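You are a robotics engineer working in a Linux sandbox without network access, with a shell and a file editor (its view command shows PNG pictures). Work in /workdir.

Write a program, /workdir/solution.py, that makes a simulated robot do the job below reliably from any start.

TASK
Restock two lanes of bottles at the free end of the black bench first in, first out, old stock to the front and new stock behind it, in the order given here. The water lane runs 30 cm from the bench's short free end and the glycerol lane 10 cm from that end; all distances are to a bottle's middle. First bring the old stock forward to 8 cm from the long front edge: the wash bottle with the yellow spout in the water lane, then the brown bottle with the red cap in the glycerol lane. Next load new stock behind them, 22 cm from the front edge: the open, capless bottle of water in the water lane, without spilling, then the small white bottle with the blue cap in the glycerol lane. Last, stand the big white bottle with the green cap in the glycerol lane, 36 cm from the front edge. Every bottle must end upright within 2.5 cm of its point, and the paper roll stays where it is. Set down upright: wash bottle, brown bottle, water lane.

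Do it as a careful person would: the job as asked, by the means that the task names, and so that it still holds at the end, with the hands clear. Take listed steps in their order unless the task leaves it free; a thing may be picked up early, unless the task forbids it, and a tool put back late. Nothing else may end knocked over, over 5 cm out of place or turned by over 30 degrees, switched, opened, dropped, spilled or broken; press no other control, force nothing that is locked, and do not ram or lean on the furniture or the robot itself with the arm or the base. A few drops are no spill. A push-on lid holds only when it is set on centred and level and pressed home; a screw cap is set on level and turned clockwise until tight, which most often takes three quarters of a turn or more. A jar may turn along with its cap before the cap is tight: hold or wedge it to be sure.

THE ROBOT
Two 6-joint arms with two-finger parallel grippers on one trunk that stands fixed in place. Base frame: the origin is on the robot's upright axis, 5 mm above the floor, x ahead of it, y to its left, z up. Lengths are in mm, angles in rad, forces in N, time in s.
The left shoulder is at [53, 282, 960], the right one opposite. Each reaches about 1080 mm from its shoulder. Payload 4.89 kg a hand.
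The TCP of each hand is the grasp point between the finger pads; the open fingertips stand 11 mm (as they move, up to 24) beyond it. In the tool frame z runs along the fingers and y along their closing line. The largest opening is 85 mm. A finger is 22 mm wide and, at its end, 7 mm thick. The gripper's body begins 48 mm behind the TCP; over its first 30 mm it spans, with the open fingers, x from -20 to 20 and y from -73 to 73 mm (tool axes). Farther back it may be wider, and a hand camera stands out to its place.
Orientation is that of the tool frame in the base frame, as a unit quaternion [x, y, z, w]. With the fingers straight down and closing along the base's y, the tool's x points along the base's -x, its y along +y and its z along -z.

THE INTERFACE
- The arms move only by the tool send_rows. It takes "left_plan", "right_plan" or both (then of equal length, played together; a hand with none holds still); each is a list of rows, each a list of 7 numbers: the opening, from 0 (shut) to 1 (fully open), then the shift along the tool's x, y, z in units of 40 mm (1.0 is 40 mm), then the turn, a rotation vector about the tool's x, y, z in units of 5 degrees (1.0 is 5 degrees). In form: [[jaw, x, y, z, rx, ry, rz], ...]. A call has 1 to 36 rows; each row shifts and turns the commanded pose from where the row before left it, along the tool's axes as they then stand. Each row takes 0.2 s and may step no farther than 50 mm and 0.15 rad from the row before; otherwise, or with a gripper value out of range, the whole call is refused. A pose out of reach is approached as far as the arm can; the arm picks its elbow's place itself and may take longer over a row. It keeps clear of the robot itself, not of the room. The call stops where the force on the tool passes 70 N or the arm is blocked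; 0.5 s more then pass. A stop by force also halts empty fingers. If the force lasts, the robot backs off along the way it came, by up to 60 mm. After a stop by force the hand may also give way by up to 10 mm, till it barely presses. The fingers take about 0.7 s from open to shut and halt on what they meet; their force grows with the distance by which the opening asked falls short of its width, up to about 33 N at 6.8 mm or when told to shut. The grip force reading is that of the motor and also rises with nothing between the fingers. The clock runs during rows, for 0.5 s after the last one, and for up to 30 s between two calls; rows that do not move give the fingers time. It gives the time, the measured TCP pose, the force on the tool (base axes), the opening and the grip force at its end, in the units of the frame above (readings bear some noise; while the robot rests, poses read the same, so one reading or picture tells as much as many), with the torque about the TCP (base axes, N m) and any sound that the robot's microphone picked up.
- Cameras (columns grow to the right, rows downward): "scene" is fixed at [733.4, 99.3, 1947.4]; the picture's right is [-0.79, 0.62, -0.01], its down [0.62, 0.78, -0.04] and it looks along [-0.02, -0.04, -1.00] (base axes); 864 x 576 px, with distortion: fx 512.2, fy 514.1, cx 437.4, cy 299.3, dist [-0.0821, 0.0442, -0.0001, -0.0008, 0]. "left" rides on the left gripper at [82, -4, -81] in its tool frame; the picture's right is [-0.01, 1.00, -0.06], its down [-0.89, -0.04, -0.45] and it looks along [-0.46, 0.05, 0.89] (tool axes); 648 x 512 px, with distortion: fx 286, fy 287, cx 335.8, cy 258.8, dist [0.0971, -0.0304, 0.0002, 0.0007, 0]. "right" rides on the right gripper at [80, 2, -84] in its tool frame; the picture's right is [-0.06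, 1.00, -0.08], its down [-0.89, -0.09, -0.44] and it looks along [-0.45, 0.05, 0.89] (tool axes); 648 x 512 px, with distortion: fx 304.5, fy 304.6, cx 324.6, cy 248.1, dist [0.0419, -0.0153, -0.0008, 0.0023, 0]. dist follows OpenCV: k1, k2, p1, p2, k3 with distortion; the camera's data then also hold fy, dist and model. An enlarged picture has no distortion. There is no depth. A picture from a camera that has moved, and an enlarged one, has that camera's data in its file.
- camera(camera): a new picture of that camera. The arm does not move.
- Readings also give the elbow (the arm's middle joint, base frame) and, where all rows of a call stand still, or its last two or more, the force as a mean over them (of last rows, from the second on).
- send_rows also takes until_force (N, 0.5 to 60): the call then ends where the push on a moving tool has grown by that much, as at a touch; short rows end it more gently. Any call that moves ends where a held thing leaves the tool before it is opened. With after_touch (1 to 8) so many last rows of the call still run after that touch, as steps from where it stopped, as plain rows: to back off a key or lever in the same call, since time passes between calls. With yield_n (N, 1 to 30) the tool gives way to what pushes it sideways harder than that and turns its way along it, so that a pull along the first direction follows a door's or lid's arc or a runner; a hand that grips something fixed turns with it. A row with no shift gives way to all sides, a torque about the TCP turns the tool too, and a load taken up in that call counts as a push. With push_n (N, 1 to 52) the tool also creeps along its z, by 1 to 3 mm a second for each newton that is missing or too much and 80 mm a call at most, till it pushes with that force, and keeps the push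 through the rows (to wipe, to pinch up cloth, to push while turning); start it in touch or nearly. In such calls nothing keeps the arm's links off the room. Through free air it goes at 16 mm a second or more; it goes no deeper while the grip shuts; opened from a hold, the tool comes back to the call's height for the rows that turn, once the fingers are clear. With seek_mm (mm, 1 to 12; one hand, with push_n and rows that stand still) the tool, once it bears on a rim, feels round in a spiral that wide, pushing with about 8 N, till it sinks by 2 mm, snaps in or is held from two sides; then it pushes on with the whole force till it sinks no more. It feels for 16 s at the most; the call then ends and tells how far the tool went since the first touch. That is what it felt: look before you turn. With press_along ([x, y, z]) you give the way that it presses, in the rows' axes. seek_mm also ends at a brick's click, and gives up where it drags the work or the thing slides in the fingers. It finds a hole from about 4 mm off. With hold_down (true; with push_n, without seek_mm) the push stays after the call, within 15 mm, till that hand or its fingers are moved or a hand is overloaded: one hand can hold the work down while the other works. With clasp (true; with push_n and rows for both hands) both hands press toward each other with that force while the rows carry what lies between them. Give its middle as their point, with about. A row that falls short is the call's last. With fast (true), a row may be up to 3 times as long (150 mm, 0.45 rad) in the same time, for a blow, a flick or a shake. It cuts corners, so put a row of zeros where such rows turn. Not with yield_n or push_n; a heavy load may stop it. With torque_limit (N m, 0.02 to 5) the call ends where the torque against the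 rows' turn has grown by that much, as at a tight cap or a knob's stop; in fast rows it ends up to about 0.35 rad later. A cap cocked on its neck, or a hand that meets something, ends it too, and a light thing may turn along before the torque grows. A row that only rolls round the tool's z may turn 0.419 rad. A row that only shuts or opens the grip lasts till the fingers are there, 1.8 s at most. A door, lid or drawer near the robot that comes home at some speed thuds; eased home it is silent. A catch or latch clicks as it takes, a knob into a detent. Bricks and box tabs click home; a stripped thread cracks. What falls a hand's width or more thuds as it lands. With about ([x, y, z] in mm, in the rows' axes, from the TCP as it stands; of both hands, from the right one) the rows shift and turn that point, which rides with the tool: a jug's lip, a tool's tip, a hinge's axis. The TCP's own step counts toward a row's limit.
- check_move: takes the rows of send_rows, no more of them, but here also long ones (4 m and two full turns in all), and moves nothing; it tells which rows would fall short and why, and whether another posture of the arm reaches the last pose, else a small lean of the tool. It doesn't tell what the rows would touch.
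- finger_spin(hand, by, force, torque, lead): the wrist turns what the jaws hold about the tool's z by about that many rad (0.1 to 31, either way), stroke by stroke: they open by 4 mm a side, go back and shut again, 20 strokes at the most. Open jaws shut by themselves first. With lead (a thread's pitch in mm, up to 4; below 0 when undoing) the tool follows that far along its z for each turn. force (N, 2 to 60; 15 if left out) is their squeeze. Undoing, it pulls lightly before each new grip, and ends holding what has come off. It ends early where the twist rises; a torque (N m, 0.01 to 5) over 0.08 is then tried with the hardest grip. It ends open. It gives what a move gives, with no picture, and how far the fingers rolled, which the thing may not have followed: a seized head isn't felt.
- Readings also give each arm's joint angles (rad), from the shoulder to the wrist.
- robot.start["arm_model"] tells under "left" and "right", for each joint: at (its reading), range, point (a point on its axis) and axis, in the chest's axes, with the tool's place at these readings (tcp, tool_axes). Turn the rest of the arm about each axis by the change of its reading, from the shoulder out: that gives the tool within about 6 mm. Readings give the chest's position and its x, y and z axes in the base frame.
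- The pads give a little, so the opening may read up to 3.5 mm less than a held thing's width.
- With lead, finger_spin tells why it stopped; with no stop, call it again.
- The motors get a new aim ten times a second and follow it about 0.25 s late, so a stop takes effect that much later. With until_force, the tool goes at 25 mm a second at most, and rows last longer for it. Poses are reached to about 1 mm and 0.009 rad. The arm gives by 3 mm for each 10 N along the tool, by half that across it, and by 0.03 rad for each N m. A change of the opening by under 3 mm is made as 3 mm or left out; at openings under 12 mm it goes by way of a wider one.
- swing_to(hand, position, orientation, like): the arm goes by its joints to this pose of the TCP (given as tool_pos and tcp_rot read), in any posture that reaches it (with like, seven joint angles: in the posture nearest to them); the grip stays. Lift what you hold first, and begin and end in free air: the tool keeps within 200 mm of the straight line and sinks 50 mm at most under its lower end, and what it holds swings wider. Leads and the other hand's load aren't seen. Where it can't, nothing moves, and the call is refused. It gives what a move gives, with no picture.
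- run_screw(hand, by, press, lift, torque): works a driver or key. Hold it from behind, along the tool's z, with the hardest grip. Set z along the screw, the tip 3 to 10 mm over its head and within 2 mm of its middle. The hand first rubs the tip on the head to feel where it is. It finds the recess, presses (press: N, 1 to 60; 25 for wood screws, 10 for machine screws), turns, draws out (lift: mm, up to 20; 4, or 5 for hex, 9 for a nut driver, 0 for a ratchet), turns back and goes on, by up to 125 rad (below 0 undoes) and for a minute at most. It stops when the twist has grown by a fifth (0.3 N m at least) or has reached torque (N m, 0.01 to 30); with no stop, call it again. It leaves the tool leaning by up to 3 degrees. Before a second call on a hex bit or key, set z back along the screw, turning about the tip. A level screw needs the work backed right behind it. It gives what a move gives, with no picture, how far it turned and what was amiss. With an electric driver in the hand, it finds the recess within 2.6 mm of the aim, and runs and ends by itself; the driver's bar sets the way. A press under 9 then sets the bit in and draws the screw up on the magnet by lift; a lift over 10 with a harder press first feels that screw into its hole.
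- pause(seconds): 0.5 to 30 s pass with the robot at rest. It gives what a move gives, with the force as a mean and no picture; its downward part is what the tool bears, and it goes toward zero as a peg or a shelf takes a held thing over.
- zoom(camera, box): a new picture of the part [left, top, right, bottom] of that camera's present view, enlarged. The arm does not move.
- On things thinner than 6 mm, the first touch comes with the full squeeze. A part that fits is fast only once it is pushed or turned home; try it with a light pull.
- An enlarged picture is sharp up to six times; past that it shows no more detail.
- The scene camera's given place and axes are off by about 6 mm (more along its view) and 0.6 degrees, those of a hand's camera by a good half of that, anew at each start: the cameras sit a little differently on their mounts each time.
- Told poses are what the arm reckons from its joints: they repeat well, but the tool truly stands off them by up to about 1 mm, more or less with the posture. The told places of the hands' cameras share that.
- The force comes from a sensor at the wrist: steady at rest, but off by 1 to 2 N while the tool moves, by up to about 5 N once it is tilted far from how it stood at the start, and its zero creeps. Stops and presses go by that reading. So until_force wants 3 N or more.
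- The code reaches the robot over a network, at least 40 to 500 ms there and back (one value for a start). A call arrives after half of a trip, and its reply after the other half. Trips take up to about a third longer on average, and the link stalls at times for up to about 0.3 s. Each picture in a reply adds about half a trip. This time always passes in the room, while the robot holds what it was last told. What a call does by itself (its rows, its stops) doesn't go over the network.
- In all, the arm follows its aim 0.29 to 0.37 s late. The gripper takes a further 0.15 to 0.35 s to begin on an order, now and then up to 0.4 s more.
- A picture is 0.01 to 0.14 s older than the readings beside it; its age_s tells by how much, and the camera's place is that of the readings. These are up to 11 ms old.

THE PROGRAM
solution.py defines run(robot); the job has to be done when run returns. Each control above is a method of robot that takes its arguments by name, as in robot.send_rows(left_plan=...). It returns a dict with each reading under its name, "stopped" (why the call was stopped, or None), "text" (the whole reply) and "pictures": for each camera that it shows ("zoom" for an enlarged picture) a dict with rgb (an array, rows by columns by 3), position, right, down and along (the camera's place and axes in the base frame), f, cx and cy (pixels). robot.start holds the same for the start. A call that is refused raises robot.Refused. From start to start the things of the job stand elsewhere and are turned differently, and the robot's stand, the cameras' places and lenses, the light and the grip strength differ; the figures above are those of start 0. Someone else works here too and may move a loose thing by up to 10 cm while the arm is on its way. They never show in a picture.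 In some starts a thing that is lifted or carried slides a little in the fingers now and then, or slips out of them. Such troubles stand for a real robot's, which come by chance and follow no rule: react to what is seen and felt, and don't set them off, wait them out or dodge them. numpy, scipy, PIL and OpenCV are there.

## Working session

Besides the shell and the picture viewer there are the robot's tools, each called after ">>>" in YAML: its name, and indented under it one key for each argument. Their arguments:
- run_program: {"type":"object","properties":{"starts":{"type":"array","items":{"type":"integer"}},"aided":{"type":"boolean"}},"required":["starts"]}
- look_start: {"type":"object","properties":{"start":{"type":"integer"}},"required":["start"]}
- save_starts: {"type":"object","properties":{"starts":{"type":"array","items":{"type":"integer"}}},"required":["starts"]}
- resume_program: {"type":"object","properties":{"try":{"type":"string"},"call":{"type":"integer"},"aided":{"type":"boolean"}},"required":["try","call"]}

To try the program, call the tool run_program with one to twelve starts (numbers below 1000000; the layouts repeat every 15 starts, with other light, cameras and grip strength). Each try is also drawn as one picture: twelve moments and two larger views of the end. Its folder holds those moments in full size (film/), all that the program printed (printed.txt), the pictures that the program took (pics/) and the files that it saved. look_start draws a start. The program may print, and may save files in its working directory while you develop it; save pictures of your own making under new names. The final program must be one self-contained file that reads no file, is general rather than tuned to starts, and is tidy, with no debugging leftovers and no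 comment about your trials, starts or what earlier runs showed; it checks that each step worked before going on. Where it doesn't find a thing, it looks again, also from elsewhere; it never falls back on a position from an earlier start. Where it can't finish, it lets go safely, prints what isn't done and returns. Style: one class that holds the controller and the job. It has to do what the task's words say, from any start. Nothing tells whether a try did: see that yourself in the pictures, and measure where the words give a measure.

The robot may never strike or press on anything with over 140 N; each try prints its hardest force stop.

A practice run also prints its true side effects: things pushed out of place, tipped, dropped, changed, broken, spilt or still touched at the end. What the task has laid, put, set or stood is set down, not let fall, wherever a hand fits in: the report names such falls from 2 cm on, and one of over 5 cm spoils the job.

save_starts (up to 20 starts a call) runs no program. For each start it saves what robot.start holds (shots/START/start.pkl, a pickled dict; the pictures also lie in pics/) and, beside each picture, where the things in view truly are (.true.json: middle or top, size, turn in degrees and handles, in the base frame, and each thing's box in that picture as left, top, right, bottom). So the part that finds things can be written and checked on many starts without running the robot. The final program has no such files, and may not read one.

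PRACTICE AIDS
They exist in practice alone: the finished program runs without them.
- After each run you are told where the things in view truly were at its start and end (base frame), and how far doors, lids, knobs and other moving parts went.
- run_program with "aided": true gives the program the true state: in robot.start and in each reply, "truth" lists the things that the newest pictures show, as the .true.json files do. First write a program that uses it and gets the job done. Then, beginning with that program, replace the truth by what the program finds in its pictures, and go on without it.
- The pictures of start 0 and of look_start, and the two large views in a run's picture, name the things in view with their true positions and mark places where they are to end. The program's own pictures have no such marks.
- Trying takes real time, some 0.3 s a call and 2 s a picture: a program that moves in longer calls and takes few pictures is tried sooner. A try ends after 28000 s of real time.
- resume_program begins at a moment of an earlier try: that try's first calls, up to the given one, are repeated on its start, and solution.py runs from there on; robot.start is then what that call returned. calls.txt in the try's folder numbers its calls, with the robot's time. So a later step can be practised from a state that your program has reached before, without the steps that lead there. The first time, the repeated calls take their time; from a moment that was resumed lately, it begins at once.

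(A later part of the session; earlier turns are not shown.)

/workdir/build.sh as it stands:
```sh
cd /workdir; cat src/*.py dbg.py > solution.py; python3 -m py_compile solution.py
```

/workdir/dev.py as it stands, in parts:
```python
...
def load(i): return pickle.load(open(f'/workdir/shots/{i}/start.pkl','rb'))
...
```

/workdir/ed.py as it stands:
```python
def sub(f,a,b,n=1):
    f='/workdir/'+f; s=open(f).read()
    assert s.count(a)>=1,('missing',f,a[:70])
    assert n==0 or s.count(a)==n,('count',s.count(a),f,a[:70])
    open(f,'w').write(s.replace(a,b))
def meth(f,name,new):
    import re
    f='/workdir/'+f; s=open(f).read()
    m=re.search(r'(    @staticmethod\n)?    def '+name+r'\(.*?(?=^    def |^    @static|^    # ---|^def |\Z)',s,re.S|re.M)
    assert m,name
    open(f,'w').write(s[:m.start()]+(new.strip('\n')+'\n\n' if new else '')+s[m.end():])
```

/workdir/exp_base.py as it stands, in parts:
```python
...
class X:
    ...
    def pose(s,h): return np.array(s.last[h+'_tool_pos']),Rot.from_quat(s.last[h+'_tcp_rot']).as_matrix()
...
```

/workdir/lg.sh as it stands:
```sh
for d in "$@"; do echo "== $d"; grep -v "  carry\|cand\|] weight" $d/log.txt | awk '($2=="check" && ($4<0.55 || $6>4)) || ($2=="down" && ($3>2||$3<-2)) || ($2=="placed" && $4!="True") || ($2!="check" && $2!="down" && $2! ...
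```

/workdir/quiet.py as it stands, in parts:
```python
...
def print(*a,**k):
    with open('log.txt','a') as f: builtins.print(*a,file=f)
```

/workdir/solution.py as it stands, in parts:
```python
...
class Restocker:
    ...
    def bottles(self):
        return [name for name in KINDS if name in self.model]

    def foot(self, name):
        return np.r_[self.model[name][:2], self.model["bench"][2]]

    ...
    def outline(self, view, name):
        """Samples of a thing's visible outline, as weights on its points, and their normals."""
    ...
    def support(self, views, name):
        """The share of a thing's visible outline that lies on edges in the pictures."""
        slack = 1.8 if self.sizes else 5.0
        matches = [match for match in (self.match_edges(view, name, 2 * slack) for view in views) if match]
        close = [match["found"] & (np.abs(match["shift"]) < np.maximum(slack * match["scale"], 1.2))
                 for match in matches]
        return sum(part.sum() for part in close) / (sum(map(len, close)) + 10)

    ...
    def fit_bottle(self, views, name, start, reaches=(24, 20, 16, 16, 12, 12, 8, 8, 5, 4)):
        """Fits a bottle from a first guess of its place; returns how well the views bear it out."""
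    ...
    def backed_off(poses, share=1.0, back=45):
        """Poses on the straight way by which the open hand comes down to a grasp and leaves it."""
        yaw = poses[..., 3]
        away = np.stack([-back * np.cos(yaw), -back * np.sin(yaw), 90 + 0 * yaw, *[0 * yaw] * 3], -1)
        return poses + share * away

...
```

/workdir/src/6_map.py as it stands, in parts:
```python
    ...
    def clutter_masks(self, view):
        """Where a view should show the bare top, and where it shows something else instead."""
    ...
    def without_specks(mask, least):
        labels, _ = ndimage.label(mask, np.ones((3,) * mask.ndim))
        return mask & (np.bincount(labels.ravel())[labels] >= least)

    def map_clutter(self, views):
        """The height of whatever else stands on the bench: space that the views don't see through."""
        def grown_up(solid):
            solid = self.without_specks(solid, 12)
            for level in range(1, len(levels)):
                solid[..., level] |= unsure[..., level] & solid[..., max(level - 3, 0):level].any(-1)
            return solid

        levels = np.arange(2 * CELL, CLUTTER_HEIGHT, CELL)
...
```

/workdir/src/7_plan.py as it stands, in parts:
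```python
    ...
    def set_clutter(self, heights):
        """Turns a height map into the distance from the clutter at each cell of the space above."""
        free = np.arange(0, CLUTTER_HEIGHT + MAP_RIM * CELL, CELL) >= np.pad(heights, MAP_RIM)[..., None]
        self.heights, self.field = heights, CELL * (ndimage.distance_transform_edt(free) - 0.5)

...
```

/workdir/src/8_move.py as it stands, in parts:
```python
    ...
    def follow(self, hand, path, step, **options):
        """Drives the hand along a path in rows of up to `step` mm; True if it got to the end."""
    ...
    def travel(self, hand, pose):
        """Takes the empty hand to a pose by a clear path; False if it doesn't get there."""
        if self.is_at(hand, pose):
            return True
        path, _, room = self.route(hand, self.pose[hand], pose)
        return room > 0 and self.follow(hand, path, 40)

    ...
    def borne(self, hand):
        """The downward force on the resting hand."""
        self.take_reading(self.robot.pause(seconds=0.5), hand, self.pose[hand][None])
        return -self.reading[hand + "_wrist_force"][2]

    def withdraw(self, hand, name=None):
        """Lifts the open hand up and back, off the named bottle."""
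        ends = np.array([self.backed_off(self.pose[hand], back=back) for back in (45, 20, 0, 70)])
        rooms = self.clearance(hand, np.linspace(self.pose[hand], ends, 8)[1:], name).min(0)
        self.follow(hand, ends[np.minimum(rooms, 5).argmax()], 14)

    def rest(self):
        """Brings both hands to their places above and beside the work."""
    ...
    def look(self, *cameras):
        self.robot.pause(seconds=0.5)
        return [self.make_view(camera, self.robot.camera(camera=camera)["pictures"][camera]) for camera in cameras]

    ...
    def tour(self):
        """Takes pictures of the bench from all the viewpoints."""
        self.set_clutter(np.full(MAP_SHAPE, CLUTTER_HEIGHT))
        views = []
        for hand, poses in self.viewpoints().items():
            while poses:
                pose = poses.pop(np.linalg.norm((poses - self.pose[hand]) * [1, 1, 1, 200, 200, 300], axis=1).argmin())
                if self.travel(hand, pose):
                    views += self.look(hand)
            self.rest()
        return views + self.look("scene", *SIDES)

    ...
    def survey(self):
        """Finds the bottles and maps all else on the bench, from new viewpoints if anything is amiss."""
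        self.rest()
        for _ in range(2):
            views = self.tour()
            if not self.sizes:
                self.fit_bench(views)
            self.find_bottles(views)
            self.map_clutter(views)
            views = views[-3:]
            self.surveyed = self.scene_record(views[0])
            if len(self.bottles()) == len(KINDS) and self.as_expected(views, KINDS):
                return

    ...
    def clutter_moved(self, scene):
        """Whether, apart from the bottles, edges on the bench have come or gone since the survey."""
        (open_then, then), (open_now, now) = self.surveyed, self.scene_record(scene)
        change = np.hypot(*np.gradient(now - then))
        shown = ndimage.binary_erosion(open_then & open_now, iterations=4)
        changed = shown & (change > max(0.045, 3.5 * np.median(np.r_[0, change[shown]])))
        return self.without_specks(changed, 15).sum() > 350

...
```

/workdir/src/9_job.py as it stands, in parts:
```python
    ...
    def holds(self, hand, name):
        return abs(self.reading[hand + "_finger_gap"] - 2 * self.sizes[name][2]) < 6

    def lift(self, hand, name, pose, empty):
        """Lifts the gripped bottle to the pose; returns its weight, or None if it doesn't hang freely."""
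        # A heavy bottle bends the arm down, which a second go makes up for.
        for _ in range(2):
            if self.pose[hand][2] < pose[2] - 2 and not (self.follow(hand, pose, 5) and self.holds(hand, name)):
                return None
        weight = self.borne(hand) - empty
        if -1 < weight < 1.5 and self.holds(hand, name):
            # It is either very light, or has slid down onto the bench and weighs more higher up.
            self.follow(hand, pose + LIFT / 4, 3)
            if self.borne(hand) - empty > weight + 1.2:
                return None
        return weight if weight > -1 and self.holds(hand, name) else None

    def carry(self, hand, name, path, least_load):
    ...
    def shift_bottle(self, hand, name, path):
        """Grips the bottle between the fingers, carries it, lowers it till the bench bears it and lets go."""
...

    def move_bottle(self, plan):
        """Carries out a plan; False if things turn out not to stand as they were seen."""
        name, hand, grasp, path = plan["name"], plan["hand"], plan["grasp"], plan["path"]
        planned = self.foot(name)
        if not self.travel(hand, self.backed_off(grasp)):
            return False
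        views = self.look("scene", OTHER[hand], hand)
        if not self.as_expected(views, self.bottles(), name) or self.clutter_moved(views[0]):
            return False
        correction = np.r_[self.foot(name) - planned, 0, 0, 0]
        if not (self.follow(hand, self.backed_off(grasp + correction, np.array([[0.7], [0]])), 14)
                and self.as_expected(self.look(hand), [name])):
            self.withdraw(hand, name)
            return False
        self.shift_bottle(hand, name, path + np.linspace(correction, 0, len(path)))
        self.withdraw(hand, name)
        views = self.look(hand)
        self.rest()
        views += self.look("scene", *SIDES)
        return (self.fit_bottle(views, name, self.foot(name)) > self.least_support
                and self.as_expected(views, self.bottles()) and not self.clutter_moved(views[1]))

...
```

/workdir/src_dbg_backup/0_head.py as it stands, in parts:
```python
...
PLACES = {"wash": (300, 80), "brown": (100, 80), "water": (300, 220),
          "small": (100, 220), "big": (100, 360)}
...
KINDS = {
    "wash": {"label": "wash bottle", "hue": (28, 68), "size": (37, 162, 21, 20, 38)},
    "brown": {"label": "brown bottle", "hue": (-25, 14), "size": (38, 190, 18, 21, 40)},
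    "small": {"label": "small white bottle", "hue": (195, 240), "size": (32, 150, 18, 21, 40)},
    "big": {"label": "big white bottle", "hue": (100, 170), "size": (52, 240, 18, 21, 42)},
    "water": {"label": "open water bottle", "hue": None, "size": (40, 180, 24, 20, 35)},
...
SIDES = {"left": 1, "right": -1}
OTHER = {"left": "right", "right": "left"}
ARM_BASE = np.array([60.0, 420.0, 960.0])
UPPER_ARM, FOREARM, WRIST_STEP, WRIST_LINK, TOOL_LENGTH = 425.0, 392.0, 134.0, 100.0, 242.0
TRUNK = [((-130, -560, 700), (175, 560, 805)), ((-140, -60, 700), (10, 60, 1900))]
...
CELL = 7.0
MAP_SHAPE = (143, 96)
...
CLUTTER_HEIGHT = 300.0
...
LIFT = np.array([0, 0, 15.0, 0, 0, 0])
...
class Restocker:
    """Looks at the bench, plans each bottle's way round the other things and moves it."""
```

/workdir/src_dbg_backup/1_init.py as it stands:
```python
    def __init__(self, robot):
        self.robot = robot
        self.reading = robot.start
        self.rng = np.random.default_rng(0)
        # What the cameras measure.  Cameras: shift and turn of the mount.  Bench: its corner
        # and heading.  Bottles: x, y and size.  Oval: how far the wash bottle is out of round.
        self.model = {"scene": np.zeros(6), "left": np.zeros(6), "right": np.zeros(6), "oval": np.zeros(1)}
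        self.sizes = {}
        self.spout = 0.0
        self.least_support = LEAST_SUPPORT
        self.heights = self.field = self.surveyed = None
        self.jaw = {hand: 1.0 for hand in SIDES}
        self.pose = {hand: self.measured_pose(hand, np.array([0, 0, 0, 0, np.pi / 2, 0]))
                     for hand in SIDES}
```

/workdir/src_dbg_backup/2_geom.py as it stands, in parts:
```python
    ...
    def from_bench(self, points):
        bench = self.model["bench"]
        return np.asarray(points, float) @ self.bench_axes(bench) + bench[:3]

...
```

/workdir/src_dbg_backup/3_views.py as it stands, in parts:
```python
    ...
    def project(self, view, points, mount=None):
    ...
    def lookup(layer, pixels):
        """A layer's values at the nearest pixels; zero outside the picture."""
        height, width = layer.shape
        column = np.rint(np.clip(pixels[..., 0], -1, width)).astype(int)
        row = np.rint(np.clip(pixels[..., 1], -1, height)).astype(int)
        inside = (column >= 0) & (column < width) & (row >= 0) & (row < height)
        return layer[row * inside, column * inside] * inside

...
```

```bash
cd /workdir && grep -B5 -A6 "NO LIFT" runs/015_start1009/log.txt runs/015_start1011/log.txt -h | cut -c1-200; grep weight runs/015_start1009/log.txt runs/015_start1011/log.txt runs/015_start1015/log.txt -h;  awk '$2+0>438 && $2+0<460' runs/015_start1009/calls.txt | head -3; head -3 runs/015_start1009/calls.txt
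```

```text
[435]    check big 0.91 0.91 0.7 [32, 0, 66]
[435]    check water 0.76 0.75 0.2 [52, 9, 0]
[441]    check big 0.84 0.86 0.5 [59]
[444]   carry 85.1 [0.2, -0.3, -0.4] [0.06, -0.02, 0.06] [ 930.8  -234.9  1132.      0.28    0.91    0.  ]
[450]   carry 35.2 [2.6, -1.2, 0.7] [-0.02, -0.08, -0.02] [ 931.3  -234.9  1146.8     0.28    0.9    -0.  ]
[450] NO LIFT None 35.2 [2.6, -1.2, 0.7] 0.4
[451]   carry 35.2 [2.7, -1.0, 0.9] [-0.01, -0.06, 0.0] [ 931.3  -234.9  1146.8     0.28    0.9    -0.  ]
[453] down 14.8
[465] refit big [374. 506.   0.] 0.89 2.0
[465]    check wash 0.81 0.8 0.3 [0, 61, 31, 49]
[465]    check brown 0.75 0.77 0.5 [0, 63, 0, 64]
[465]    check small 0.91 0.91 0.3 [0, 62, 0, 37]
--
[139]    check small 0.85 0.86 0.2 [61, 0, 4]
[139]    check big 0.92 0.92 0.1 [68, 1, 40]
[144]    check wash 0.82 0.81 0.3 [62]
[147]   carry 85.2 [0.4, -1.1, -0.6] [0.12, 0.0, 0.08] [ 945.3   105.6  1051.7    -0.13    1.08   -0.01]
[154]   carry 40.4 [0.1, -2.1, 2.0] [0.03, -0.09, 0.06] [ 944.7   106.1  1068.     -0.13    1.08    0.  ]
[154] NO LIFT None 40.4 [0.1, -2.1, 2.0] 0.6
[155]   carry 40.4 [0.0, -1.8, 2.2] [0.01, -0.09, 0.04] [ 944.7   106.2  1068.     -0.13    1.08    0.  ]
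[169] refit wash [601. 285.   0.] 0.87 2.4
[169]    check wash 0.87 0.87 0.0 [61, 61, 0, 0]
[169]    check brown 0.84 0.84 0.1 [0, 63, 2, 64]
[169]    check small 0.87 0.87 0.2 [4, 61, 15, 0]
[169]    check big 0.92 0.92 0.2 [45, 70, 0, 1]
[162] weight 8.0 41.6 [-0.1, -0.1, -8.4] 0.4
[247] weight 8.6 35.2 [-0.6, -0.4, -9.1] 0.5
[331] weight 5.8 48.0 [0.4, -0.4, -5.8] -0.0
[382] weight 5.3 35.2 [-0.2, 0.2, -5.3] -0.0
[493] weight 17.6 35.2 [0.7, -0.1, -18.2] 0.6
[192] weight 4.5 40.4 [0.0, -0.8, -4.9] 0.4
[266] weight 6.2 35.2 [0.0, -0.4, -6.1] -0.1
[341] weight 4.9 46.4 [-0.8, -0.9, -5.8] 0.9
[408] weight 6.0 35.6 [-0.5, -1.0, -6.1] 0.1
[471] weight 15.4 35.6 [-0.4, -0.8, -15.9] 0.5
[137] weight 4.5 40.8 [-1.2, -1.0, -4.2] -0.3
[207] weight 5.0 35.2 [-1.4, -1.4, -4.4] -0.6
[274] weight 5.7 46.4 [-0.8, -0.9, -5.5] -0.2
[338] weight 3.7 35.2 [-0.1, -0.6, -3.0] -0.7
[399] weight 12.2 35.5 [-1.6, -1.8, -12.0] -0.2
[450] weight 12.7 35.5 [0.2, -0.9, -12.0] -0.7
218 440.9 s send_rows
219 442.3 s pause
220 442.6 s camera
1 1.2 s send_rows
2 3.4 s send_rows
3 7.7 s send_rows
```

```bash
cd /workdir && cat > /tmp/e.py <<'EOF'
import sys; sys.path.insert(0,'/workdir')
from ed import *
meth('src/6_map.py','map_clutter','''
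    def occupancy(self, views, masks, points):
        """Which points are likely filled, being covered from several sides, and which may be."""
        seen, blocked, sight = 0, 0, 0
        for view, (clear, marked) in zip(views, masks):
            state = self.lookup(clear.astype(np.uint8) + marked, self.project(view, points))
            rays = points - view["position"]
            seen, blocked = seen + (state > 0), blocked + (state > 1)
            sight = sight + rays * ((state > 1) / np.linalg.norm(rays, axis=-1))[..., None]
        spread = np.sqrt(np.maximum(1 - (sight ** 2).sum(-1) / np.maximum(blocked, 1) ** 2, 0))
        return (blocked >= 0.7 * seen) & (blocked >= 4) & (spread > 0.25), blocked >= 0.6 * seen

    def map_clutter(self, views):
        """The height of whatever else stands on the bench: space that the views don't see through."""
        def grown_up(solid):
            solid = self.without_specks(solid, 12)
            for level in range(1, len(levels)):
                solid[..., level] |= unsure[..., level] & solid[..., max(level - 3, 0):level].any(-1)
            return solid

        levels = np.arange(2 * CELL, CLUTTER_HEIGHT, CELL)
        grid = np.meshgrid(*(CELL * np.arange(count) for count in MAP_SHAPE), levels, indexing="ij", copy=False)
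        points = self.from_bench(np.stack(grid, -1))
        masks = [self.clutter_masks(view) for view in views]
        likely, unsure = np.hstack([self.occupancy(views, masks, part) for part in np.array_split(points, 16)])
        solid = grown_up(likely & (levels < 40))
        # Of a clear jar only the lid may show: it counts if what stands behind doesn't explain it.
        floating, unexplained = likely & (levels < 165) & ~solid, 0
        for view, (_, marked) in zip(views, masks):
            covered = np.zeros(marked.shape, np.uint8)
            pixels = self.project(view, points[solid]).clip(0, np.array(marked.shape[::-1]) - 1).astype(int)
            covered[pixels[:, 1], pixels[:, 0]] = 1
            fresh = marked & (cv2.dilate(covered, np.ones((19, 19))) == 0)
            unexplained = unexplained + 1 * self.lookup(fresh, self.project(view, points[floating]))
        solid[floating] = unexplained >= 3
        heights = (grown_up(solid) * (levels + CELL / 2)).max(-1)
        return ndimage.grey_closing(heights * self.without_specks(heights > 0, 14), 7)
''')
sub('src/8_move.py','''            self.map_clutter(views)
            views = views[-3:]
''','''            heights, views = self.map_clutter(views), views[-3:]
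            self.set_clutter(heights)
''')
sub('src/8_move.py','''                pose = poses.pop(np.linalg.norm((poses - self.pose[hand]) * [1, 1, 1, 200, 200, 300], axis=1).argmin())
                if self.travel(hand, pose):
''','''                ways = np.linalg.norm((poses - self.pose[hand]) * [1, 1, 1, 200, 200, 300], axis=1)
                if self.travel(hand, poses.pop(ways.argmin())):
''')
sub('t9.py',"r.map_clutter(V);rss('map')","h=r.map_clutter(V);rss('map');V=V[-3:];r.set_clutter(h);rss('set')")
EOF
python3 /tmp/e.py && python3 t9.py runs/014_start84 b && python3 -c "
import numpy as np; print(np.abs(np.load('/tmp/h_a.npy')-np.load('/tmp/h_b.npy')).max())"
```

```text
load now 102 peak 102 0.0
find_bench now 109 peak 128 0.4
views now 261 peak 261 1.3
find now 262 peak 262 4.0
calib now 278 peak 278 6.6
map now 286 peak 303 8.6
set now 286 peak 332 8.7
map diff 6.87252331002331 2350
del now 286 peak 286 8.7
plan now 287 peak 287 22.6
0.0
```

```bash
cd /workdir && cat > /tmp/e.py <<'EOF'
import sys; sys.path.insert(0,'/workdir')
from ed import *
meth('src/9_job.py','move_bottle','''
    def move_bottle(self, plan):
        """Carries out a plan; False if things turn out not to stand as they were seen."""
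        name, hand, grasp, path = plan["name"], plan["hand"], plan["grasp"], plan["path"]
        planned = self.foot(name)
        if not (self.travel(hand, self.backed_off(grasp)) and self.as_expected(self.look(*CAMERAS), name)):
            return False
        correction = np.r_[self.foot(name) - planned, 0, 0, 0]
        # It looks again before the fingers pass the bottle's top, and before they shut.
        for shares in ([[0.7], [0.45]], [[0.0]]):
            way = self.backed_off(grasp + correction, np.array(shares))
            if not (self.follow(hand, way, 7, until_force=5) and self.as_expected(self.look(*CAMERAS))):
                self.withdraw(hand, name)
                return False
        self.shift_bottle(hand, name, path + np.linspace(correction, 0, len(path)))
        self.withdraw(hand, name)
        close_up = self.look(hand)
        self.rest()
        views = self.look(*CAMERAS) + close_up
        return self.fit_bottle(views, name, self.foot(name)) > self.least_support and self.as_expected(views)
''')
meth('src/8_move.py','as_expected','''
    def as_expected(self, views, refine=None):
        """Whether everything stands where it is thought to, as far as the views show it.

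        The first view is the scene camera's.  The bottle `refine` takes its place from these views.
        """
        for name in self.bottles():
            if sum(len(self.outline(view, name)[0]) for view in views) < 30:
                continue
            before, old_support = self.model[name], self.support(views, name)
            new_support = self.fit_bottle(views, name, before, (10, 7, 5, 4))
            shift = np.linalg.norm((self.model[name] - before)[:2])
            confirmed = new_support > self.least_support and shift < 8
            if not (confirmed and name == refine):
                self.model[name] = before
            if not confirmed and old_support < self.least_support:
                return False
        return not self.clutter_moved(views[0])
''')
sub('src/8_move.py','return views + self.look("scene", *SIDES)','return views + self.look(*CAMERAS)')
sub('src/8_move.py','views[-3:]','views[-len(CAMERAS):]')
sub('src/8_move.py','self.as_expected(views, KINDS)','self.as_expected(views)')
sub('src/9_job.py','self.look("scene", *SIDES)','self.look(*CAMERAS)')
sub('src/0_head.py','''OTHER = {"left": "right", "right": "left"}
''','''OTHER = {"left": "right", "right": "left"}
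CAMERAS = ("scene", "left", "right")
''')
sub('src/1_init.py','''{"scene": np.zeros(6), "left": np.zeros(6), "right": np.zeros(6), "oval": np.zeros(1)}''','''{"oval": np.zeros(1), **{camera: np.zeros(6) for camera in CAMERAS}}''')
EOF
python3 /tmp/e.py && sh build.sh && grep -n "as_expected" src/*.py && cp dbg.py dbg_base.py && cat > shove.py <<'EOF'


# practice only: falsify what the program believes, as if a thing had been moved since it looked
_mb = Restocker.move_bottle
_pm = Restocker.plan_move
def _pm2(self, name, goal):
    rng = self.__dict__.setdefault('srng', np.random.default_rng(int(self.robot.start['pictures']['scene']['rgb'].sum())))
    done = self.__dict__.setdefault('shoved', set())
    if name not in done:
        done.add(name)
        if rng.random() < 0.5:
            who = name if rng.random() < 0.7 else list(PLACES)[rng.integers(5)]
            a, d = rng.uniform(0, 6.3), rng.uniform(15, 100)
            self.model[who] = self.model[who] + np.r_[d * np.cos(a), d * np.sin(a), np.zeros(5)]
            self.note('FAKE SHOVE', who, round(d))
    return _pm(self, name, goal)
Restocker.plan_move = _pm2
EOF
cat shove.py >> solution.py
```

```text
src/8_move.py:140:            if len(self.bottles()) == len(KINDS) and self.as_expected(views):
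src/8_move.py:154:    def as_expected(self, views, refine=None):
src/9_job.py:55:        if not (self.travel(hand, self.backed_off(grasp)) and self.as_expected(self.look(*CAMERAS), name)):
src/9_job.py:61:            if not (self.follow(hand, way, 7, until_force=5) and self.as_expected(self.look(*CAMERAS))):
src/9_job.py:69:        return self.fit_bottle(views, name, self.foot(name)) > self.least_support and self.as_expected(views)
```

>>> run_program:
  starts: [2006,2007,2008,2009,2010,2012]

```text
start 2006: the program ran to its end; ended at 769 s after 402 calls; force stops 0; side effects: none; picture: runs/016_start2006/film.png
truly, at the start (base frame, mm): wash bottle middle [877.0, -30.0, 985.0], turned -166.0 degrees; wash worktop top [1089.0, 68.0, 880.0], turned -142.0 degrees; glycerol bottle middle [646.0, -374.0, 974.0], turned 172.0 degrees; water bottle middle [755.0, 70.0, 969.0], turned -147.0 degrees; glycerol bottle middle [742.0, -274.0, 954.0], turned -92.0 degrees; glycerol bottle middle [921.0, -194.0, 999.0], turned -63.0 degrees
truly, at the end (base frame, mm): wash bottle middle [598.0, 20.0, 985.0], turned -160.0 degrees; wash worktop top [1089.0, 68.0, 880.0], turned -142.0 degrees; glycerol bottle middle [434.0, -107.0, 974.0], turned 171.0 degrees; water bottle middle [678.0, -93.0, 969.0], turned -158.0 degrees; glycerol bottle middle [521.0, -217.0, 954.0], turned -76.0 degrees; glycerol bottle middle [607.0, -328.0, 999.0], turned -60.0 degrees
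All five bottles stand in their places.
goals [591  17] [ 434 -107] [678 -93] [ 521 -217] [ 608 -327] 341 MB surveys 3 grips 5

start 2007: the program ran to its end; ended at 1192 s after 624 calls; force stops 0; side effects: none; picture: runs/016_start2007/film.png
truly, at the start (base frame, mm): wash bottle middle [889.0, 94.0, 993.0], turned -138.0 degrees; wash worktop top [1081.0, 143.0, 883.0], turned -136.0 degrees; glycerol bottle middle [692.0, -307.0, 978.0], turned 53.0 degrees; water bottle middle [728.0, 206.0, 973.0], turned 79.0 degrees; glycerol bottle middle [758.0, -153.0, 958.0], turned 179.0 degrees; glycerol bottle middle [944.0, -41.0, 1003.0], turned -55.0 degrees
truly, at the end (base frame, mm): wash bottle middle [593.0, 49.0, 993.0], turned -133.0 degrees; glycerol bottle middle [444.0, -95.0, 978.0], turned 53.0 degrees; water bottle middle [687.0, -58.0, 973.0], turned 75.0 degrees; glycerol bottle middle [543.0, -195.0, 958.0], turned -160.0 degrees; glycerol bottle middle [641.0, -298.0, 1003.0], turned -57.0 degrees
All five bottles stand in their places.
goals [589  44] [445 -95] [686 -57] [ 542 -196] [ 639 -297] 344 MB surveys 4 grips 10

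start 2008: the program ran to its end; ended at 920 s after 532 calls; force stops 0; side effects: none; picture: runs/016_start2008/film.png
truly, at the start (base frame, mm): wash bottle middle [963.0, 132.0, 985.0], turned -154.0 degrees; glycerol bottle middle [675.0, -214.0, 980.0], turned 35.0 degrees; water bottle middle [794.0, 192.0, 975.0], turned -55.0 degrees; glycerol bottle middle [741.0, -114.0, 960.0], turned -161.0 degrees; glycerol bottle middle [892.0, -43.0, 1005.0], turned 133.0 degrees
truly, at the end (base frame, mm): wash bottle middle [593.0, 102.0, 985.0], turned -171.0 degrees; wash worktop top [1075.0, 198.0, 885.0], turned -137.0 degrees; glycerol bottle middle [436.0, -35.0, 980.0], turned 31.0 degrees; water bottle middle [679.0, 1.0, 975.0], turned -56.0 degrees; glycerol bottle middle [533.0, -135.0, 960.0], turned -166.0 degrees; glycerol bottle middle [629.0, -237.0, 1005.0], turned 137.0 degrees
All five bottles stand in their places.
goals [582 103] [436 -34] [678   1] [ 532 -136] [ 628 -238] 341 MB surveys 4 grips 7

start 2009: the program ran to its end; ended at 1016 s after 607 calls; force stops 0; side effects: none; picture: runs/016_start2009/film.png
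truly, at the start (base frame, mm): wash bottle middle [998.0, 252.0, 982.0], turned -159.0 degrees; wash worktop top [1109.0, 303.0, 878.0], turned -130.0 degrees; glycerol bottle middle [802.0, -199.0, 973.0], turned -55.0 degrees; water bottle middle [798.0, 337.0, 968.0], turned 132.0 degrees; glycerol bottle middle [872.0, -27.0, 953.0], turned -162.0 degrees; glycerol bottle middle [1049.0, 114.0, 998.0], turned -149.0 degrees
truly, at the end (base frame, mm): wash bottle middle [640.0, 152.0, 982.0], turned -170.0 degrees; wash worktop top [1109.0, 303.0, 878.0], turned -130.0 degrees; glycerol bottle middle [503.0, -3.0, 973.0], turned -59.0 degrees; water bottle middle [738.0, 61.0, 968.0], turned 127.0 degrees; glycerol bottle middle [612.0, -93.0, 953.0], turned -153.0 degrees; glycerol bottle middle [718.0, -184.0, 998.0], turned -152.0 degrees
All five bottles stand in their places.
goals [632 151] [504  -3] [739  61] [611 -93] [ 718 -182] 342 MB surveys 5 grips 7

start 2010: the program ran to its end; ended at 853 s after 467 calls; force stops 0; side effects: none; picture: runs/016_start2010/film.png
truly, at the start (base frame, mm): wash bottle middle [937.0, 242.0, 978.0], turned -150.0 degrees; wash worktop top [1071.0, 370.0, 875.0], turned -128.0 degrees; glycerol bottle middle [681.0, -185.0, 970.0], turned 31.0 degrees; water bottle middle [752.0, 327.0, 965.0], turned 99.0 degrees; glycerol bottle middle [794.0, 9.0, 950.0], turned -99.0 degrees; glycerol bottle middle [917.0, 100.0, 995.0], turned 57.0 degrees
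truly, at the end (base frame, mm): wash bottle middle [604.0, 210.0, 978.0], turned -145.0 degrees; wash worktop top [1071.0, 370.0, 875.0], turned -128.0 degrees; glycerol bottle middle [474.0, 46.0, 970.0], turned 33.0 degrees; water bottle middle [706.0, 117.0, 965.0], turned 101.0 degrees; glycerol bottle middle [583.0, -40.0, 950.0], turned -89.0 degrees; glycerol bottle middle [697.0, -129.0, 995.0], turned 49.0 degrees
All five bottles stand in their places.
goals [597 203] [474  46] [707 116] [584 -41] [ 694 -127] 342 MB surveys 4 grips 5

start 2012: the program ran to its end; ended at 980 s after 478 calls; force stops 0; side effects: none; picture: runs/016_start2012/film.png
truly, at the start (base frame, mm): wash bottle middle [976.0, -8.0, 977.0], turned -147.0 degrees; wash worktop top [1095.0, 186.0, 879.0], turned -135.0 degrees; glycerol bottle middle [773.0, -439.0, 974.0], turned 64.0 degrees; water bottle middle [826.0, 49.0, 969.0], turned 80.0 degrees; glycerol bottle middle [825.0, -282.0, 954.0], turned 1.0 degrees; glycerol bottle middle [1007.0, -169.0, 999.0], turned -148.0 degrees; empty jar middle [772.0, 233.0, 949.0], turned -9.0 degrees
truly, at the end (base frame, mm): wash bottle middle [609.0, 88.0, 977.0], turned -132.0 degrees; wash worktop top [1095.0, 186.0, 879.0], turned -135.0 degrees; glycerol bottle middle [460.0, -62.0, 974.0], turned 103.0 degrees; water bottle middle [703.0, -20.0, 969.0], turned 81.0 degrees; glycerol bottle middle [562.0, -160.0, 954.0], turned 23.0 degrees; glycerol bottle middle [659.0, -259.0, 999.0], turned -148.0 degrees
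All five bottles stand in their places.
goals [605  80] [462 -60] [703 -20] [ 561 -160] [ 659 -260] 345 MB surveys 4 grips 5
```

```bash
cd /workdir && sh build.sh; sh lg.sh runs/016_*
```

```text
== runs/016_start2006
[119] survey 0.86 wash [484. 288.] 0.94 brown [101. 421.] 0.87 small [238. 401.] 0.98 big [429. 450.] 0.98 water [462. 140.] 0.90
[208] FAKE SHOVE brown 46
[219]    check brown 0.06 0.06 1.9 [26, 47, 58]
[219] NOT AS EXPECTED
[219] placed brown False [116.3 464.1   0. ]
[338] survey 0.85 wash [295.  77.] 0.83 brown [102. 421.] 0.87 small [238. 401.] 0.98 big [429. 450.] 0.98 water [462. 140.] 0.91
[490] FAKE SHOVE small 64
[499]    check small 0.1 0.14 2.5 [61, 0, 62]
[499] NOT AS EXPECTED
[499] placed small False [298.3 379.    0. ]
[617] survey 0.84 wash [295.  77.] 0.82 brown [100.  79.] 0.81 small [238. 401.] 0.98 big [429. 450.] 0.98 water [300. 219.] 0.89
== runs/016_start2007
[121] survey 0.94 wash [537. 251.] 0.92 brown [131. 403.] 0.94 small [285. 338.] 0.98 big [497. 387.] 0.96 water [512.  58.] 0.84
[121] FAKE SHOVE brown 100
[141]    check brown 0.06 0.1 1.5 [64, 0, 63]
[141] NOT AS EXPECTED
[141] placed wash False [537.7 250.3   0. ]
[263] survey 0.95 wash [537. 250.] 0.93 brown [131. 403.] 0.92 small [285. 338.] 0.98 big [497. 387.] 0.97 water [512.  59.] 0.85
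[303] STOP left stopped in row 7 (left hand): the force on the tool changed by as much [41.64  6.47  2.11  0.03  0.01 -0.  ] [-2.2, -2.0, 0.4] 40.3
[303] ABORT 40.3 [-2.2, -2.0, 0.4] 1.9
[358] STOP left stopped in row 8 (left hand): the force on the tool changed by as much [2.73 0.61 0.01 0.01 0.01 0.01] [-2.4, -1.0, 0.0] 40.3
[358] ABORT 40.3 [-2.4, -1.0, 0.0] 0.4
[361] down 14.1
[440] FAKE SHOVE brown 92
[457]    check brown 0.08 0.1 3.3 [64, 0, 52]
[457] NOT AS EXPECTED
[457] placed brown False [179.  481.4   0. ]
[578] survey 0.94 wash [293.  79.] 0.85 brown [131. 403.] 0.92 small [285. 338.] 0.98 big [497. 387.] 0.95 water [512.  59.] 0.84
[735] down 6.5
[745] FAKE SHOVE small 36
[754]    check small 0.11 0.11 1.1 [61, 0, 62]
[754] NOT AS EXPECTED
[754] placed small False [249.8 332.7   0. ]
[880] survey 0.94 wash [293.  79.] 0.82 brown [100.  79.] 0.84 small [285. 338.] 0.98 big [497. 387.] 0.95 water [300. 221.] 0.87
[940] STOP right stopped in row 7 (right hand): the force on the tool changed by as muc [31.85 -2.28  0.23 -0.06 -0.01 -0.01] [-0.1, -1.1, 1.1] 35.8
[940] ABORT 35.8 [-0.1, -1.1, 1.1] 4.4
[943] down 14.8
[989] STOP right stopped in row 3 (right hand): the force on the tool changed by as muc [30.74 -2.36  2.92 -0.11  0.   -0.01] [0.2, -0.9, -4.0] 35.2
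[989] ABORT 35.2 [0.2, -0.9, -4.0] -3.6
[992] down 17.7
[1119] STOP right stopped in row 7 (right hand): the force on the tool changed by as muc [20.78 23.95 -0.47 -0.    0.   -0.  ] [0.1, -2.5, -25.5] 35.5
[1119] ABORT 35.5 [0.1, -2.5, -25.5] 11.6
[1123] down 3.9
== runs/016_start2008
[110] survey 0.91 wash [582. 315.] 0.92 brown [150. 375.] 0.92 small [267. 346.] 0.97 big [426. 399.] 0.98 water [515. 160.] 0.92
[199] FAKE SHOVE brown 54
[215]    check brown 0.14 0.13 1.2 [53, 15, 63]
[215] NOT AS EXPECTED
[215] placed brown False [192.8 341.1   0. ]
[324] survey 0.87 wash [295.  80.] 0.80 brown [150. 375.] 0.92 small [266. 346.] 0.98 big [426. 399.] 0.98 water [515. 160.] 0.88
[362] STOP left stopped in row 7 (left hand): the force on the tool changed by as much [ 13.9  -10.12   0.34  -0.     0.    -0.01] [-0.2, -1.2, -9.2] 35.2
[362] ABORT 35.2 [-0.2, -1.2, -9.2] 5.6
[366] down 7.0
[438] FAKE SHOVE water 35
[446]    check water 0.04 0.05 1.3 [33, 0, 49]
[446] NOT AS EXPECTED
[446] placed water False [490.6 185.1   0. ]
[555] survey 0.88 wash [295.  80.] 0.79 brown [98. 81.] 0.83 small [266. 346.] 0.98 big [426. 399.] 0.97 water [515. 160.] 0.92
[679] FAKE SHOVE big 35
[688]    check wash 0.53 0.61 1.9 [0, 0, 59]
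[688]    check big 0.07 0.12 3.3 [21, 61, 0]
[688] NOT AS EXPECTED
[688] placed big False [421.7 433.1   0. ]
[799] survey 0.87 wash [295.  80.] 0.81 brown [99. 80.] 0.85 small [101. 220.] 0.97 big [426. 399.] 0.97 water [300. 221.] 0.93
[842] STOP right stopped in row 4 (right hand): the force on the tool changed by as muc [24.78 17.7  -0.03  0.    0.    0.01] [-0.9, -0.4, -16.7] 35.2
[842] ABORT 35.2 [-0.9, -0.4, -16.7] 8.3
== runs/016_start2009
[102] survey 0.92 wash [601. 289.] 0.91 brown [141. 435.] 0.89 small [318. 378.] 0.96 big [539. 423.] 0.95 water [550.  88.] 0.89
[102] FAKE SHOVE big 38
[122]    check big 0.14 0.19 3.3 [68, 51, 0]
[122] NOT AS EXPECTED
[122] placed wash False [601.3 289.2   0. ]
[228] survey 0.9 wash [601. 289.] 0.86 brown [141. 435.] 0.84 small [318. 378.] 0.94 big [539. 424.] 0.93 water [550.  88.] 0.84
[293] down 4.8
[373] FAKE SHOVE water 32
[380]    check water 0.12 0.14 5.4 [21, 48, 1]
[380] NOT AS EXPECTED
[380] placed water False [572.6  65.9   0. ]
[481] survey 0.88 wash [296.  77.] 0.80 brown [99. 80.] 0.89 small [318. 378.] 0.94 big [539. 424.] 0.94 water [550.  88.] 0.88
[545] down 8.1
[556] FAKE SHOVE wash 81
[564]    check wash 0.14 0.12 2.2 [61, 61, 0]
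[564] NOT AS EXPECTED
[564] placed small False [318.1 378.3   0. ]
[669] survey 0.85 wash [296.  77.] 0.76 brown [99. 80.] 0.86 small [318. 378.] 0.92 big [540. 424.] 0.92 water [300. 219.] 0.87
[736] FAKE SHOVE small 16
[747]    check small 0.14 0.14 2.5 [60, 0, 56]
[747] NOT AS EXPECTED
[747] placed big False [539.5 423.5   0. ]
[850] survey 0.92 wash [296.  77.] 0.78 brown [99. 80.] 0.87 small [100. 221.] 0.94 big [540. 424.] 0.95 water [300. 219.] 0.90
[915] STOP left stopped in row 10 (left hand): the force on the tool changed by as muc [ 4.53  5.83 -0.93  0.01  0.    0.01] [-1.6, 0.2, -12.0] 35.2
[915] ABORT 35.2 [-1.6, 0.2, -12.0] 2.9
[919] down 3.9
[960] STOP right stopped in row 5 (right hand): the force on the tool changed by as muc [ 6.68 12.12  4.41  0.03 -0.    0.01] [-2.8, -0.2, 6.9] 37.2
[960] ABORT 37.2 [-2.8, -0.2, 6.9] 7.9
== runs/016_start2010
[111] survey 0.93 wash [526. 317.] 0.94 brown [ 47. 386.] 0.90 small [268. 355.] 0.97 big [417. 395.] 0.98 water [493. 125.] 0.90
[111] FAKE SHOVE wash 70
[132]    check wash 0.09 0.08 3.1 [0, 60, 10]
[132] NOT AS EXPECTED
[132] placed wash False [541.2 248.3   0. ]
[240] survey 0.97 wash [526. 317.] 0.94 brown [ 47. 386.] 0.91 small [268. 355.] 0.98 big [417. 395.] 0.98 water [493. 125.] 0.89
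[323] FAKE SHOVE brown 45
[352]    check brown 0.1 0.11 3.1 [30, 64, 37]
[352] NOT AS EXPECTED
[352] placed brown False [  7.4 408.2   0. ]
[459] survey 0.93 wash [294.  77.] 0.82 brown [ 47. 386.] 0.88 small [268. 355.] 0.98 big [417. 395.] 0.97 water [493. 125.] 0.89
[661] FAKE SHOVE big 94
[670]    check big 0.07 0.11 1.0 [1, 65, 0]
[670] NOT AS EXPECTED
[670] placed big False [510.8 390.6   0. ]
[773] survey 0.95 wash [294.  77.] 0.81 brown [100.  80.] 0.83 small [100. 220.] 0.97 big [417. 395.] 0.98 water [300. 219.] 0.94
== runs/016_start2012
[124] survey 0.87 wash [490. 401.] 0.94 brown [ 55. 569.] 0.92 small [203. 493.] 0.99 big [411. 540.] 0.96 water [436. 258.] 0.94
[124] FAKE SHOVE wash 25
[146]    check wash 0.07 0.08 1.5 [0, 0, 62]
[146] NOT AS EXPECTED
[146] placed wash False [492.4 425.9   0. ]
[272] survey 0.88 wash [490. 401.] 0.95 brown [ 55. 570.] 0.91 small [203. 493.] 0.98 big [411. 540.] 0.97 water [436. 258.] 0.94
[532] FAKE SHOVE small 83
[541]    check small 0.03 0.04 1.4 [53, 0, 38]
[541] NOT AS EXPECTED
[541] placed small False [119.8 494.1   0. ]
[666] survey 0.87 wash [295.  79.] 0.89 brown [97. 81.] 0.82 small [203. 493.] 0.98 big [411. 540.] 0.98 water [299. 221.] 0.94
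[746] FAKE SHOVE big 23
[758]    check big 0.23 0.22 0.9 [33, 0, 44]
[758] NOT AS EXPECTED
[758] placed big False [405.7 561.7   0. ]
[882] survey 0.86 wash [295.  79.] 0.86 brown [97. 81.] 0.83 small [101. 221.] 0.98 big [411. 540.] 0.97 water [300. 221.] 0.95
```

```bash
cd /workdir && awk '{t=substr($1,2)+0} t>=925 && t<=1045' runs/016_start2007/log.txt | grep -v check | cut -c1-190; echo;  awk '{t=substr($1,2)+0} t>=880 && t<=1000' runs/016_start2009/log.txt | grep -v check| cut -c1-190
```

```text
[928]   carry 35.2 [0.9, -0.2, -9.1] [0.03, 0.14, -0.02] [ 694.4  -205.2  1050.4    -0.08    1.4    -0.01]
[934]   carry 35.2 [0.4, -0.4, -9.1] [0.05, 0.06, -0.03] [ 632.9  -202.2  1050.9     0.04    1.4     0.  ]
[938]   carry 35.2 [0.7, -0.6, -8.9] [0.06, 0.11, -0.01] [ 589.1  -201.5  1051.1     0.08    1.4     0.01]
[940] STOP right stopped in row 7 (right hand): the force on the tool changed by as muc [31.85 -2.28  0.23 -0.06 -0.01 -0.01] [-0.1, -1.1, 1.1] 35.8
[940] ABORT 35.8 [-0.1, -1.1, 1.1] 4.4
[942]   carry 35.2 [0.0, -1.5, 0.2] [0.04, -0.27, -0.03] [ 573.4  -198.9  1051.1     0.1     1.39   -0.02]
[943] down 14.8
[953] refit small [121. 244.   0.] 0.93 1.4
[953] placed small True [120.9 243.9   0. ]
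[953] PLAN small right [ 569.79 -200.54 1036.88    0.41    1.08    0.  ] 0.01 48 0.0
[978]   carry 85.1 [-0.2, -1.5, 1.5] [0.1, 0.06, 0.08] [ 569.4  -200.6  1037.1     0.4     1.08    0.  ]
[984]   carry 35.2 [1.3, -2.0, 1.6] [0.06, 0.04, 0.05] [ 569.5  -200.5  1054.7     0.4     1.08   -0.01]
[987]   carry 35.2 [1.2, -2.0, 1.4] [-0.23, 0.02, 0.08] [ 569.5  -200.7  1054.7     0.4     1.09   -0.01]
[987] weight -0.1 35.2 [1.2, -2.0, 1.4] -1.5
[989] STOP right stopped in row 3 (right hand): the force on the tool changed by as muc [30.74 -2.36  2.92 -0.11  0.   -0.01] [0.2, -0.9, -4.0] 35.2
[989] ABORT 35.2 [0.2, -0.9, -4.0] -3.6
[990]   carry 35.2 [-0.1, -1.0, -5.2] [0.12, 0.18, 0.08] [ 569.4  -200.6  1054.8     0.4     1.09   -0.01]
[992] down 17.7
[1002] refit small [120. 244.   0.] 0.93 0.9
[1002] placed small True [120.4 243.7   0. ]
[1002] PLAN small right [ 569.34 -200.74 1036.88    0.41    1.08    0.  ] 0.01 48 0.0
[1026]   carry 85.1 [0.3, -1.4, 1.7] [0.08, 0.12, 0.09] [ 568.4  -200.7  1037.1     0.41    1.08    0.  ]
[1031]   carry 35.2 [0.3, -1.1, -8.5] [0.06, 0.13, 0.05] [ 569.5  -200.4  1051.4     0.4     1.08   -0.  ]
[1031] weight 10.2 35.2 [0.3, -1.1, -8.5] -1.7
[1035]   carry 35.2 [1.3, -1.7, -8.3] [0.11, 0.26, 0.13] [ 538.9  -198.8  1051.8     0.52    1.08    0.01]
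[1037]   carry 35.2 [1.2, -1.5, -8.4] [0.1, 0.24, 0.12] [ 538.9  -198.9  1051.8     0.52    1.08    0.01]
[1039] down 0.2

[881]   carry 35.2 [-0.7, 0.7, -11.1] [0.15, 0.57, -0.03] [1042.7   117.2  1131.5    -0.3     0.61   -0.  ]
[881] weight 16.4 35.2 [-0.7, 0.7, -11.1] -5.3
[886]   carry 35.2 [-0.2, 0.5, -11.1] [0.13, 0.64, -0.02] [1008.3    91.9  1134.     -0.22    0.61    0.  ]
[890]   carry 35.2 [0.1, 0.7, -11.1] [0.02, 0.64, -0.06] [ 973.3    59.6  1133.6    -0.11    0.61    0.  ]
[894]   carry 35.2 [0.1, 0.6, -11.2] [-0.03, 0.65, -0.05] [ 933.6    28.7  1133.1    -0.03    0.61    0.  ]
[898]   carry 35.2 [0.2, 0.2, -11.5] [-0.03, 0.61, 0.01] [ 892.8     2.   1133.1     0.03    0.61   -0.01]
[901]   carry 35.2 [0.3, 0.8, -11.4] [-0.08, 0.65, -0.06] [ 861.9   -16.6  1132.5     0.02    0.61    0.01]
[905]   carry 35.2 [-0.1, 0.7, -11.7] [-0.01, 0.58, -0.06] [ 834.8   -37.5  1133.4    -0.07    0.61    0.  ]
[908]   carry 35.2 [-0.1, 1.1, -11.5] [0.03, 0.61, -0.09] [ 804.5   -70.7  1133.2    -0.14    0.61   -0.  ]
[912]   carry 35.2 [-0.4, 0.9, -11.2] [0.1, 0.61, -0.06] [ 769.9  -108.   1133.5    -0.21    0.61    0.  ]
[915] STOP left stopped in row 10 (left hand): the force on the tool changed by as muc [ 4.53  5.83 -0.93  0.01  0.    0.01] [-1.6, 0.2, -12.0] 35.2
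[915] ABORT 35.2 [-1.6, 0.2, -12.0] 2.9
[916]   carry 35.2 [-0.6, 1.1, -11.3] [0.09, 0.56, -0.07] [ 739.8  -139.9  1132.5    -0.27    0.61    0.01]
[919] down 3.9
[932] refit big [152. 356.   0.] 0.92 1.8
[932] placed big True [151.5 356.    0. ]
[932] PLAN big right [ 744.26 -142.   1120.99    0.39    1.08    0.  ] 0.01 50 0.0
[950]   carry 85.2 [0.0, 0.5, 0.4] [-0.02, 0.02, 0.03] [ 744.1  -142.7  1120.7     0.38    1.08   -0.01]
[955]   carry 35.2 [0.3, -0.2, -16.3] [0.04, 0.05, 0.06] [ 744.   -142.   1135.7     0.39    1.08    0.  ]
[955] weight 16.7 35.2 [0.3, -0.2, -16.3] -0.4
[958]   carry 35.2 [0.4, 0.7, -16.2] [-0.05, 0.08, -0.01] [ 729.5  -163.3  1136.1     0.36    1.08   -0.01]
[960] STOP right stopped in row 5 (right hand): the force on the tool changed by as muc [ 6.68 12.12  4.41  0.03 -0.    0.01] [-2.8, -0.2, 6.9] 37.2
[960] ABORT 37.2 [-2.8, -0.2, 6.9] 7.9
[961]   carry 35.2 [1.3, 1.9, 2.7] [0.21, 0.18, 0.06] [ 721.3  -171.9  1137.      0.37    1.08    0.01]
[970] refit big [112. 356.   0.] 0.93 1.4
[970] placed big True [111.9 355.7   0. ]
[970] PLAN big left [ 719.4  -167.53 1120.99   -0.73    1.08    0.  ] 0.01 46 0.0
[991]   carry 85.2 [-0.8, 0.5, 3.1] [0.09, 0.02, 0.02] [ 720.6  -167.1  1121.1    -0.72    1.08    0.01]
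[996]   carry 35.5 [-0.8, 0.3, -14.3] [0.08, 0.0, 0.01] [ 721.5  -167.1  1135.2    -0.72    1.09    0.  ]
[996] weight 17.4 35.5 [-0.8, 0.3, -14.3] -3.1
[999]   carry 35.5 [-1.0, 0.4, -13.8] [0.11, 0.02, 0.04] [ 715.1  -179.7  1135.5    -0.74    1.08    0.  ]
[1000]   carry 35.5 [-0.9, 0.3, -13.7] [0.13, 0.05, 0.05] [ 715.1  -179.7  1135.4    -0.74    1.08    0.  ]
```

```bash
cd /workdir && for f in runs/01*/log.txt runs/009*/log.txt; do awk -v f=$f '$2=="PLAN"{n=$3} $2=="weight" && $3<3.2{print f,n,$0} $2=="reweigh"{print f,$0}' $f; done 2>/dev/null | cut -c1-150
```

```text
runs/010_start63/log.txt wash [146] weight 2.8 43.9 [0.11, -0.16, -0.01]
runs/010_start69/log.txt small [1400] weight 2.8000000000000003 35.6 [0.12, 0.13, 0.02]
runs/011_start61/log.txt wash [151] weight 2.6 38.8 [0.07, 0.34, -0.08]
runs/011_start62/log.txt wash [151] weight -2.2 41.9 [0.05, -0.07, 0.07]
runs/011_start62/log.txt brown [249] weight -1.7 35.2 [-0.06, -0.06, -0.07]
runs/011_start65/log.txt wash [137] weight 1.1 39.7 [-0.07, 0.12, -0.08]
runs/011_start65/log.txt wash [182] weight 1.8 40.0 [-0.09, 0.1, 0.0]
runs/011_start65/log.txt small [322] weight 1.8 35.2 [-0.08, -0.01, 0.0]
runs/011_start66/log.txt brown [211] weight 2.7 35.1 [0.3, 0.14, 0.06]
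runs/011_start66/log.txt small [318] weight 2.5 35.5 [0.01, 0.26, 0.01]
runs/011_start67/log.txt wash [157] weight 2.6 40.9 [0.04, 0.14, -0.02]
runs/011_start72/log.txt big [483] weight -6.3 0.0 [0.11, 0.05, 0.08]
runs/011_start73/log.txt wash [291] weight 2.8 39.6 [0.09, 0.07, 0.1]
runs/011_start74/log.txt wash [136] weight 2.7 39.4 [0.0, -0.04, -0.01]
runs/012_start62/log.txt big [454] weight -12.2 0.0 [0.09, -0.06, 0.02]
runs/012_start62/log.txt big [583] weight -11.8 0.0 [-0.23, -0.12, 0.07]
runs/012_start68/log.txt small [415] weight 2.9 35.3 [0.06, 0.01, -0.01]
runs/012_start72/log.txt brown [268] weight -3.2 34.4 [-0.03, 0.0, -0.09]
runs/014_start84/log.txt wash [180] weight 2.4 39.3 [-1.6, 0.9, -3.6] 1.2
runs/015_start1007/log.txt wash [131] weight 1.5 42.9 [-0.4, 0.1, -2.5] 1.0
runs/016_start2007/log.txt wash [350] weight 3.0 40.3 [-2.3, -1.3, -2.4] -0.6
runs/016_start2007/log.txt small [987] weight -0.1 35.2 [1.2, -2.0, 1.4] -1.5
runs/016_start2009/log.txt wash [258] weight 2.0 39.3 [-0.2, -0.4, 0.4] -2.4
```

```bash
cd /workdir && cat > /tmp/e.py <<'EOF'
import sys; sys.path.insert(0,'/workdir')
from ed import *
sub('src/9_job.py','''        if -1 < weight < 1.5 and self.holds(hand, name):
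            # It is either very light, or has slid down onto the bench and weighs more higher up.
            self.follow(hand, pose + LIFT / 4, 3)
            if self.borne(hand) - empty > weight + 1.2:
                return None
        return weight if weight > -1 and self.holds(hand, name) else None
''','''        if weight < 0.25 or not self.holds(hand, name):
            return None
        if weight < 1.5:
            # It is either very light, or has slid down onto the bench and weighs more higher up.
            self.follow(hand, pose + LIFT / 4, 3)
            if self.borne(hand) - empty > weight + 1.2 or not self.holds(hand, name):
                return None
        return weight
''')
EOF
python3 /tmp/e.py && sh build.sh; cat > /tmp/mon.sh <<'EOF'
for i in $(seq 1 1500); do free -m | awk 'NR==2{print $7}'; sleep 3; done > /tmp/mem.log
EOF
nohup sh /tmp/mon.sh >/dev/null 2>&1 &
df -h /workdir | tail -1; du -sh runs
```

```text
/dev/vda        252G  3.8G   78G   5% /
2.1G	runs
```

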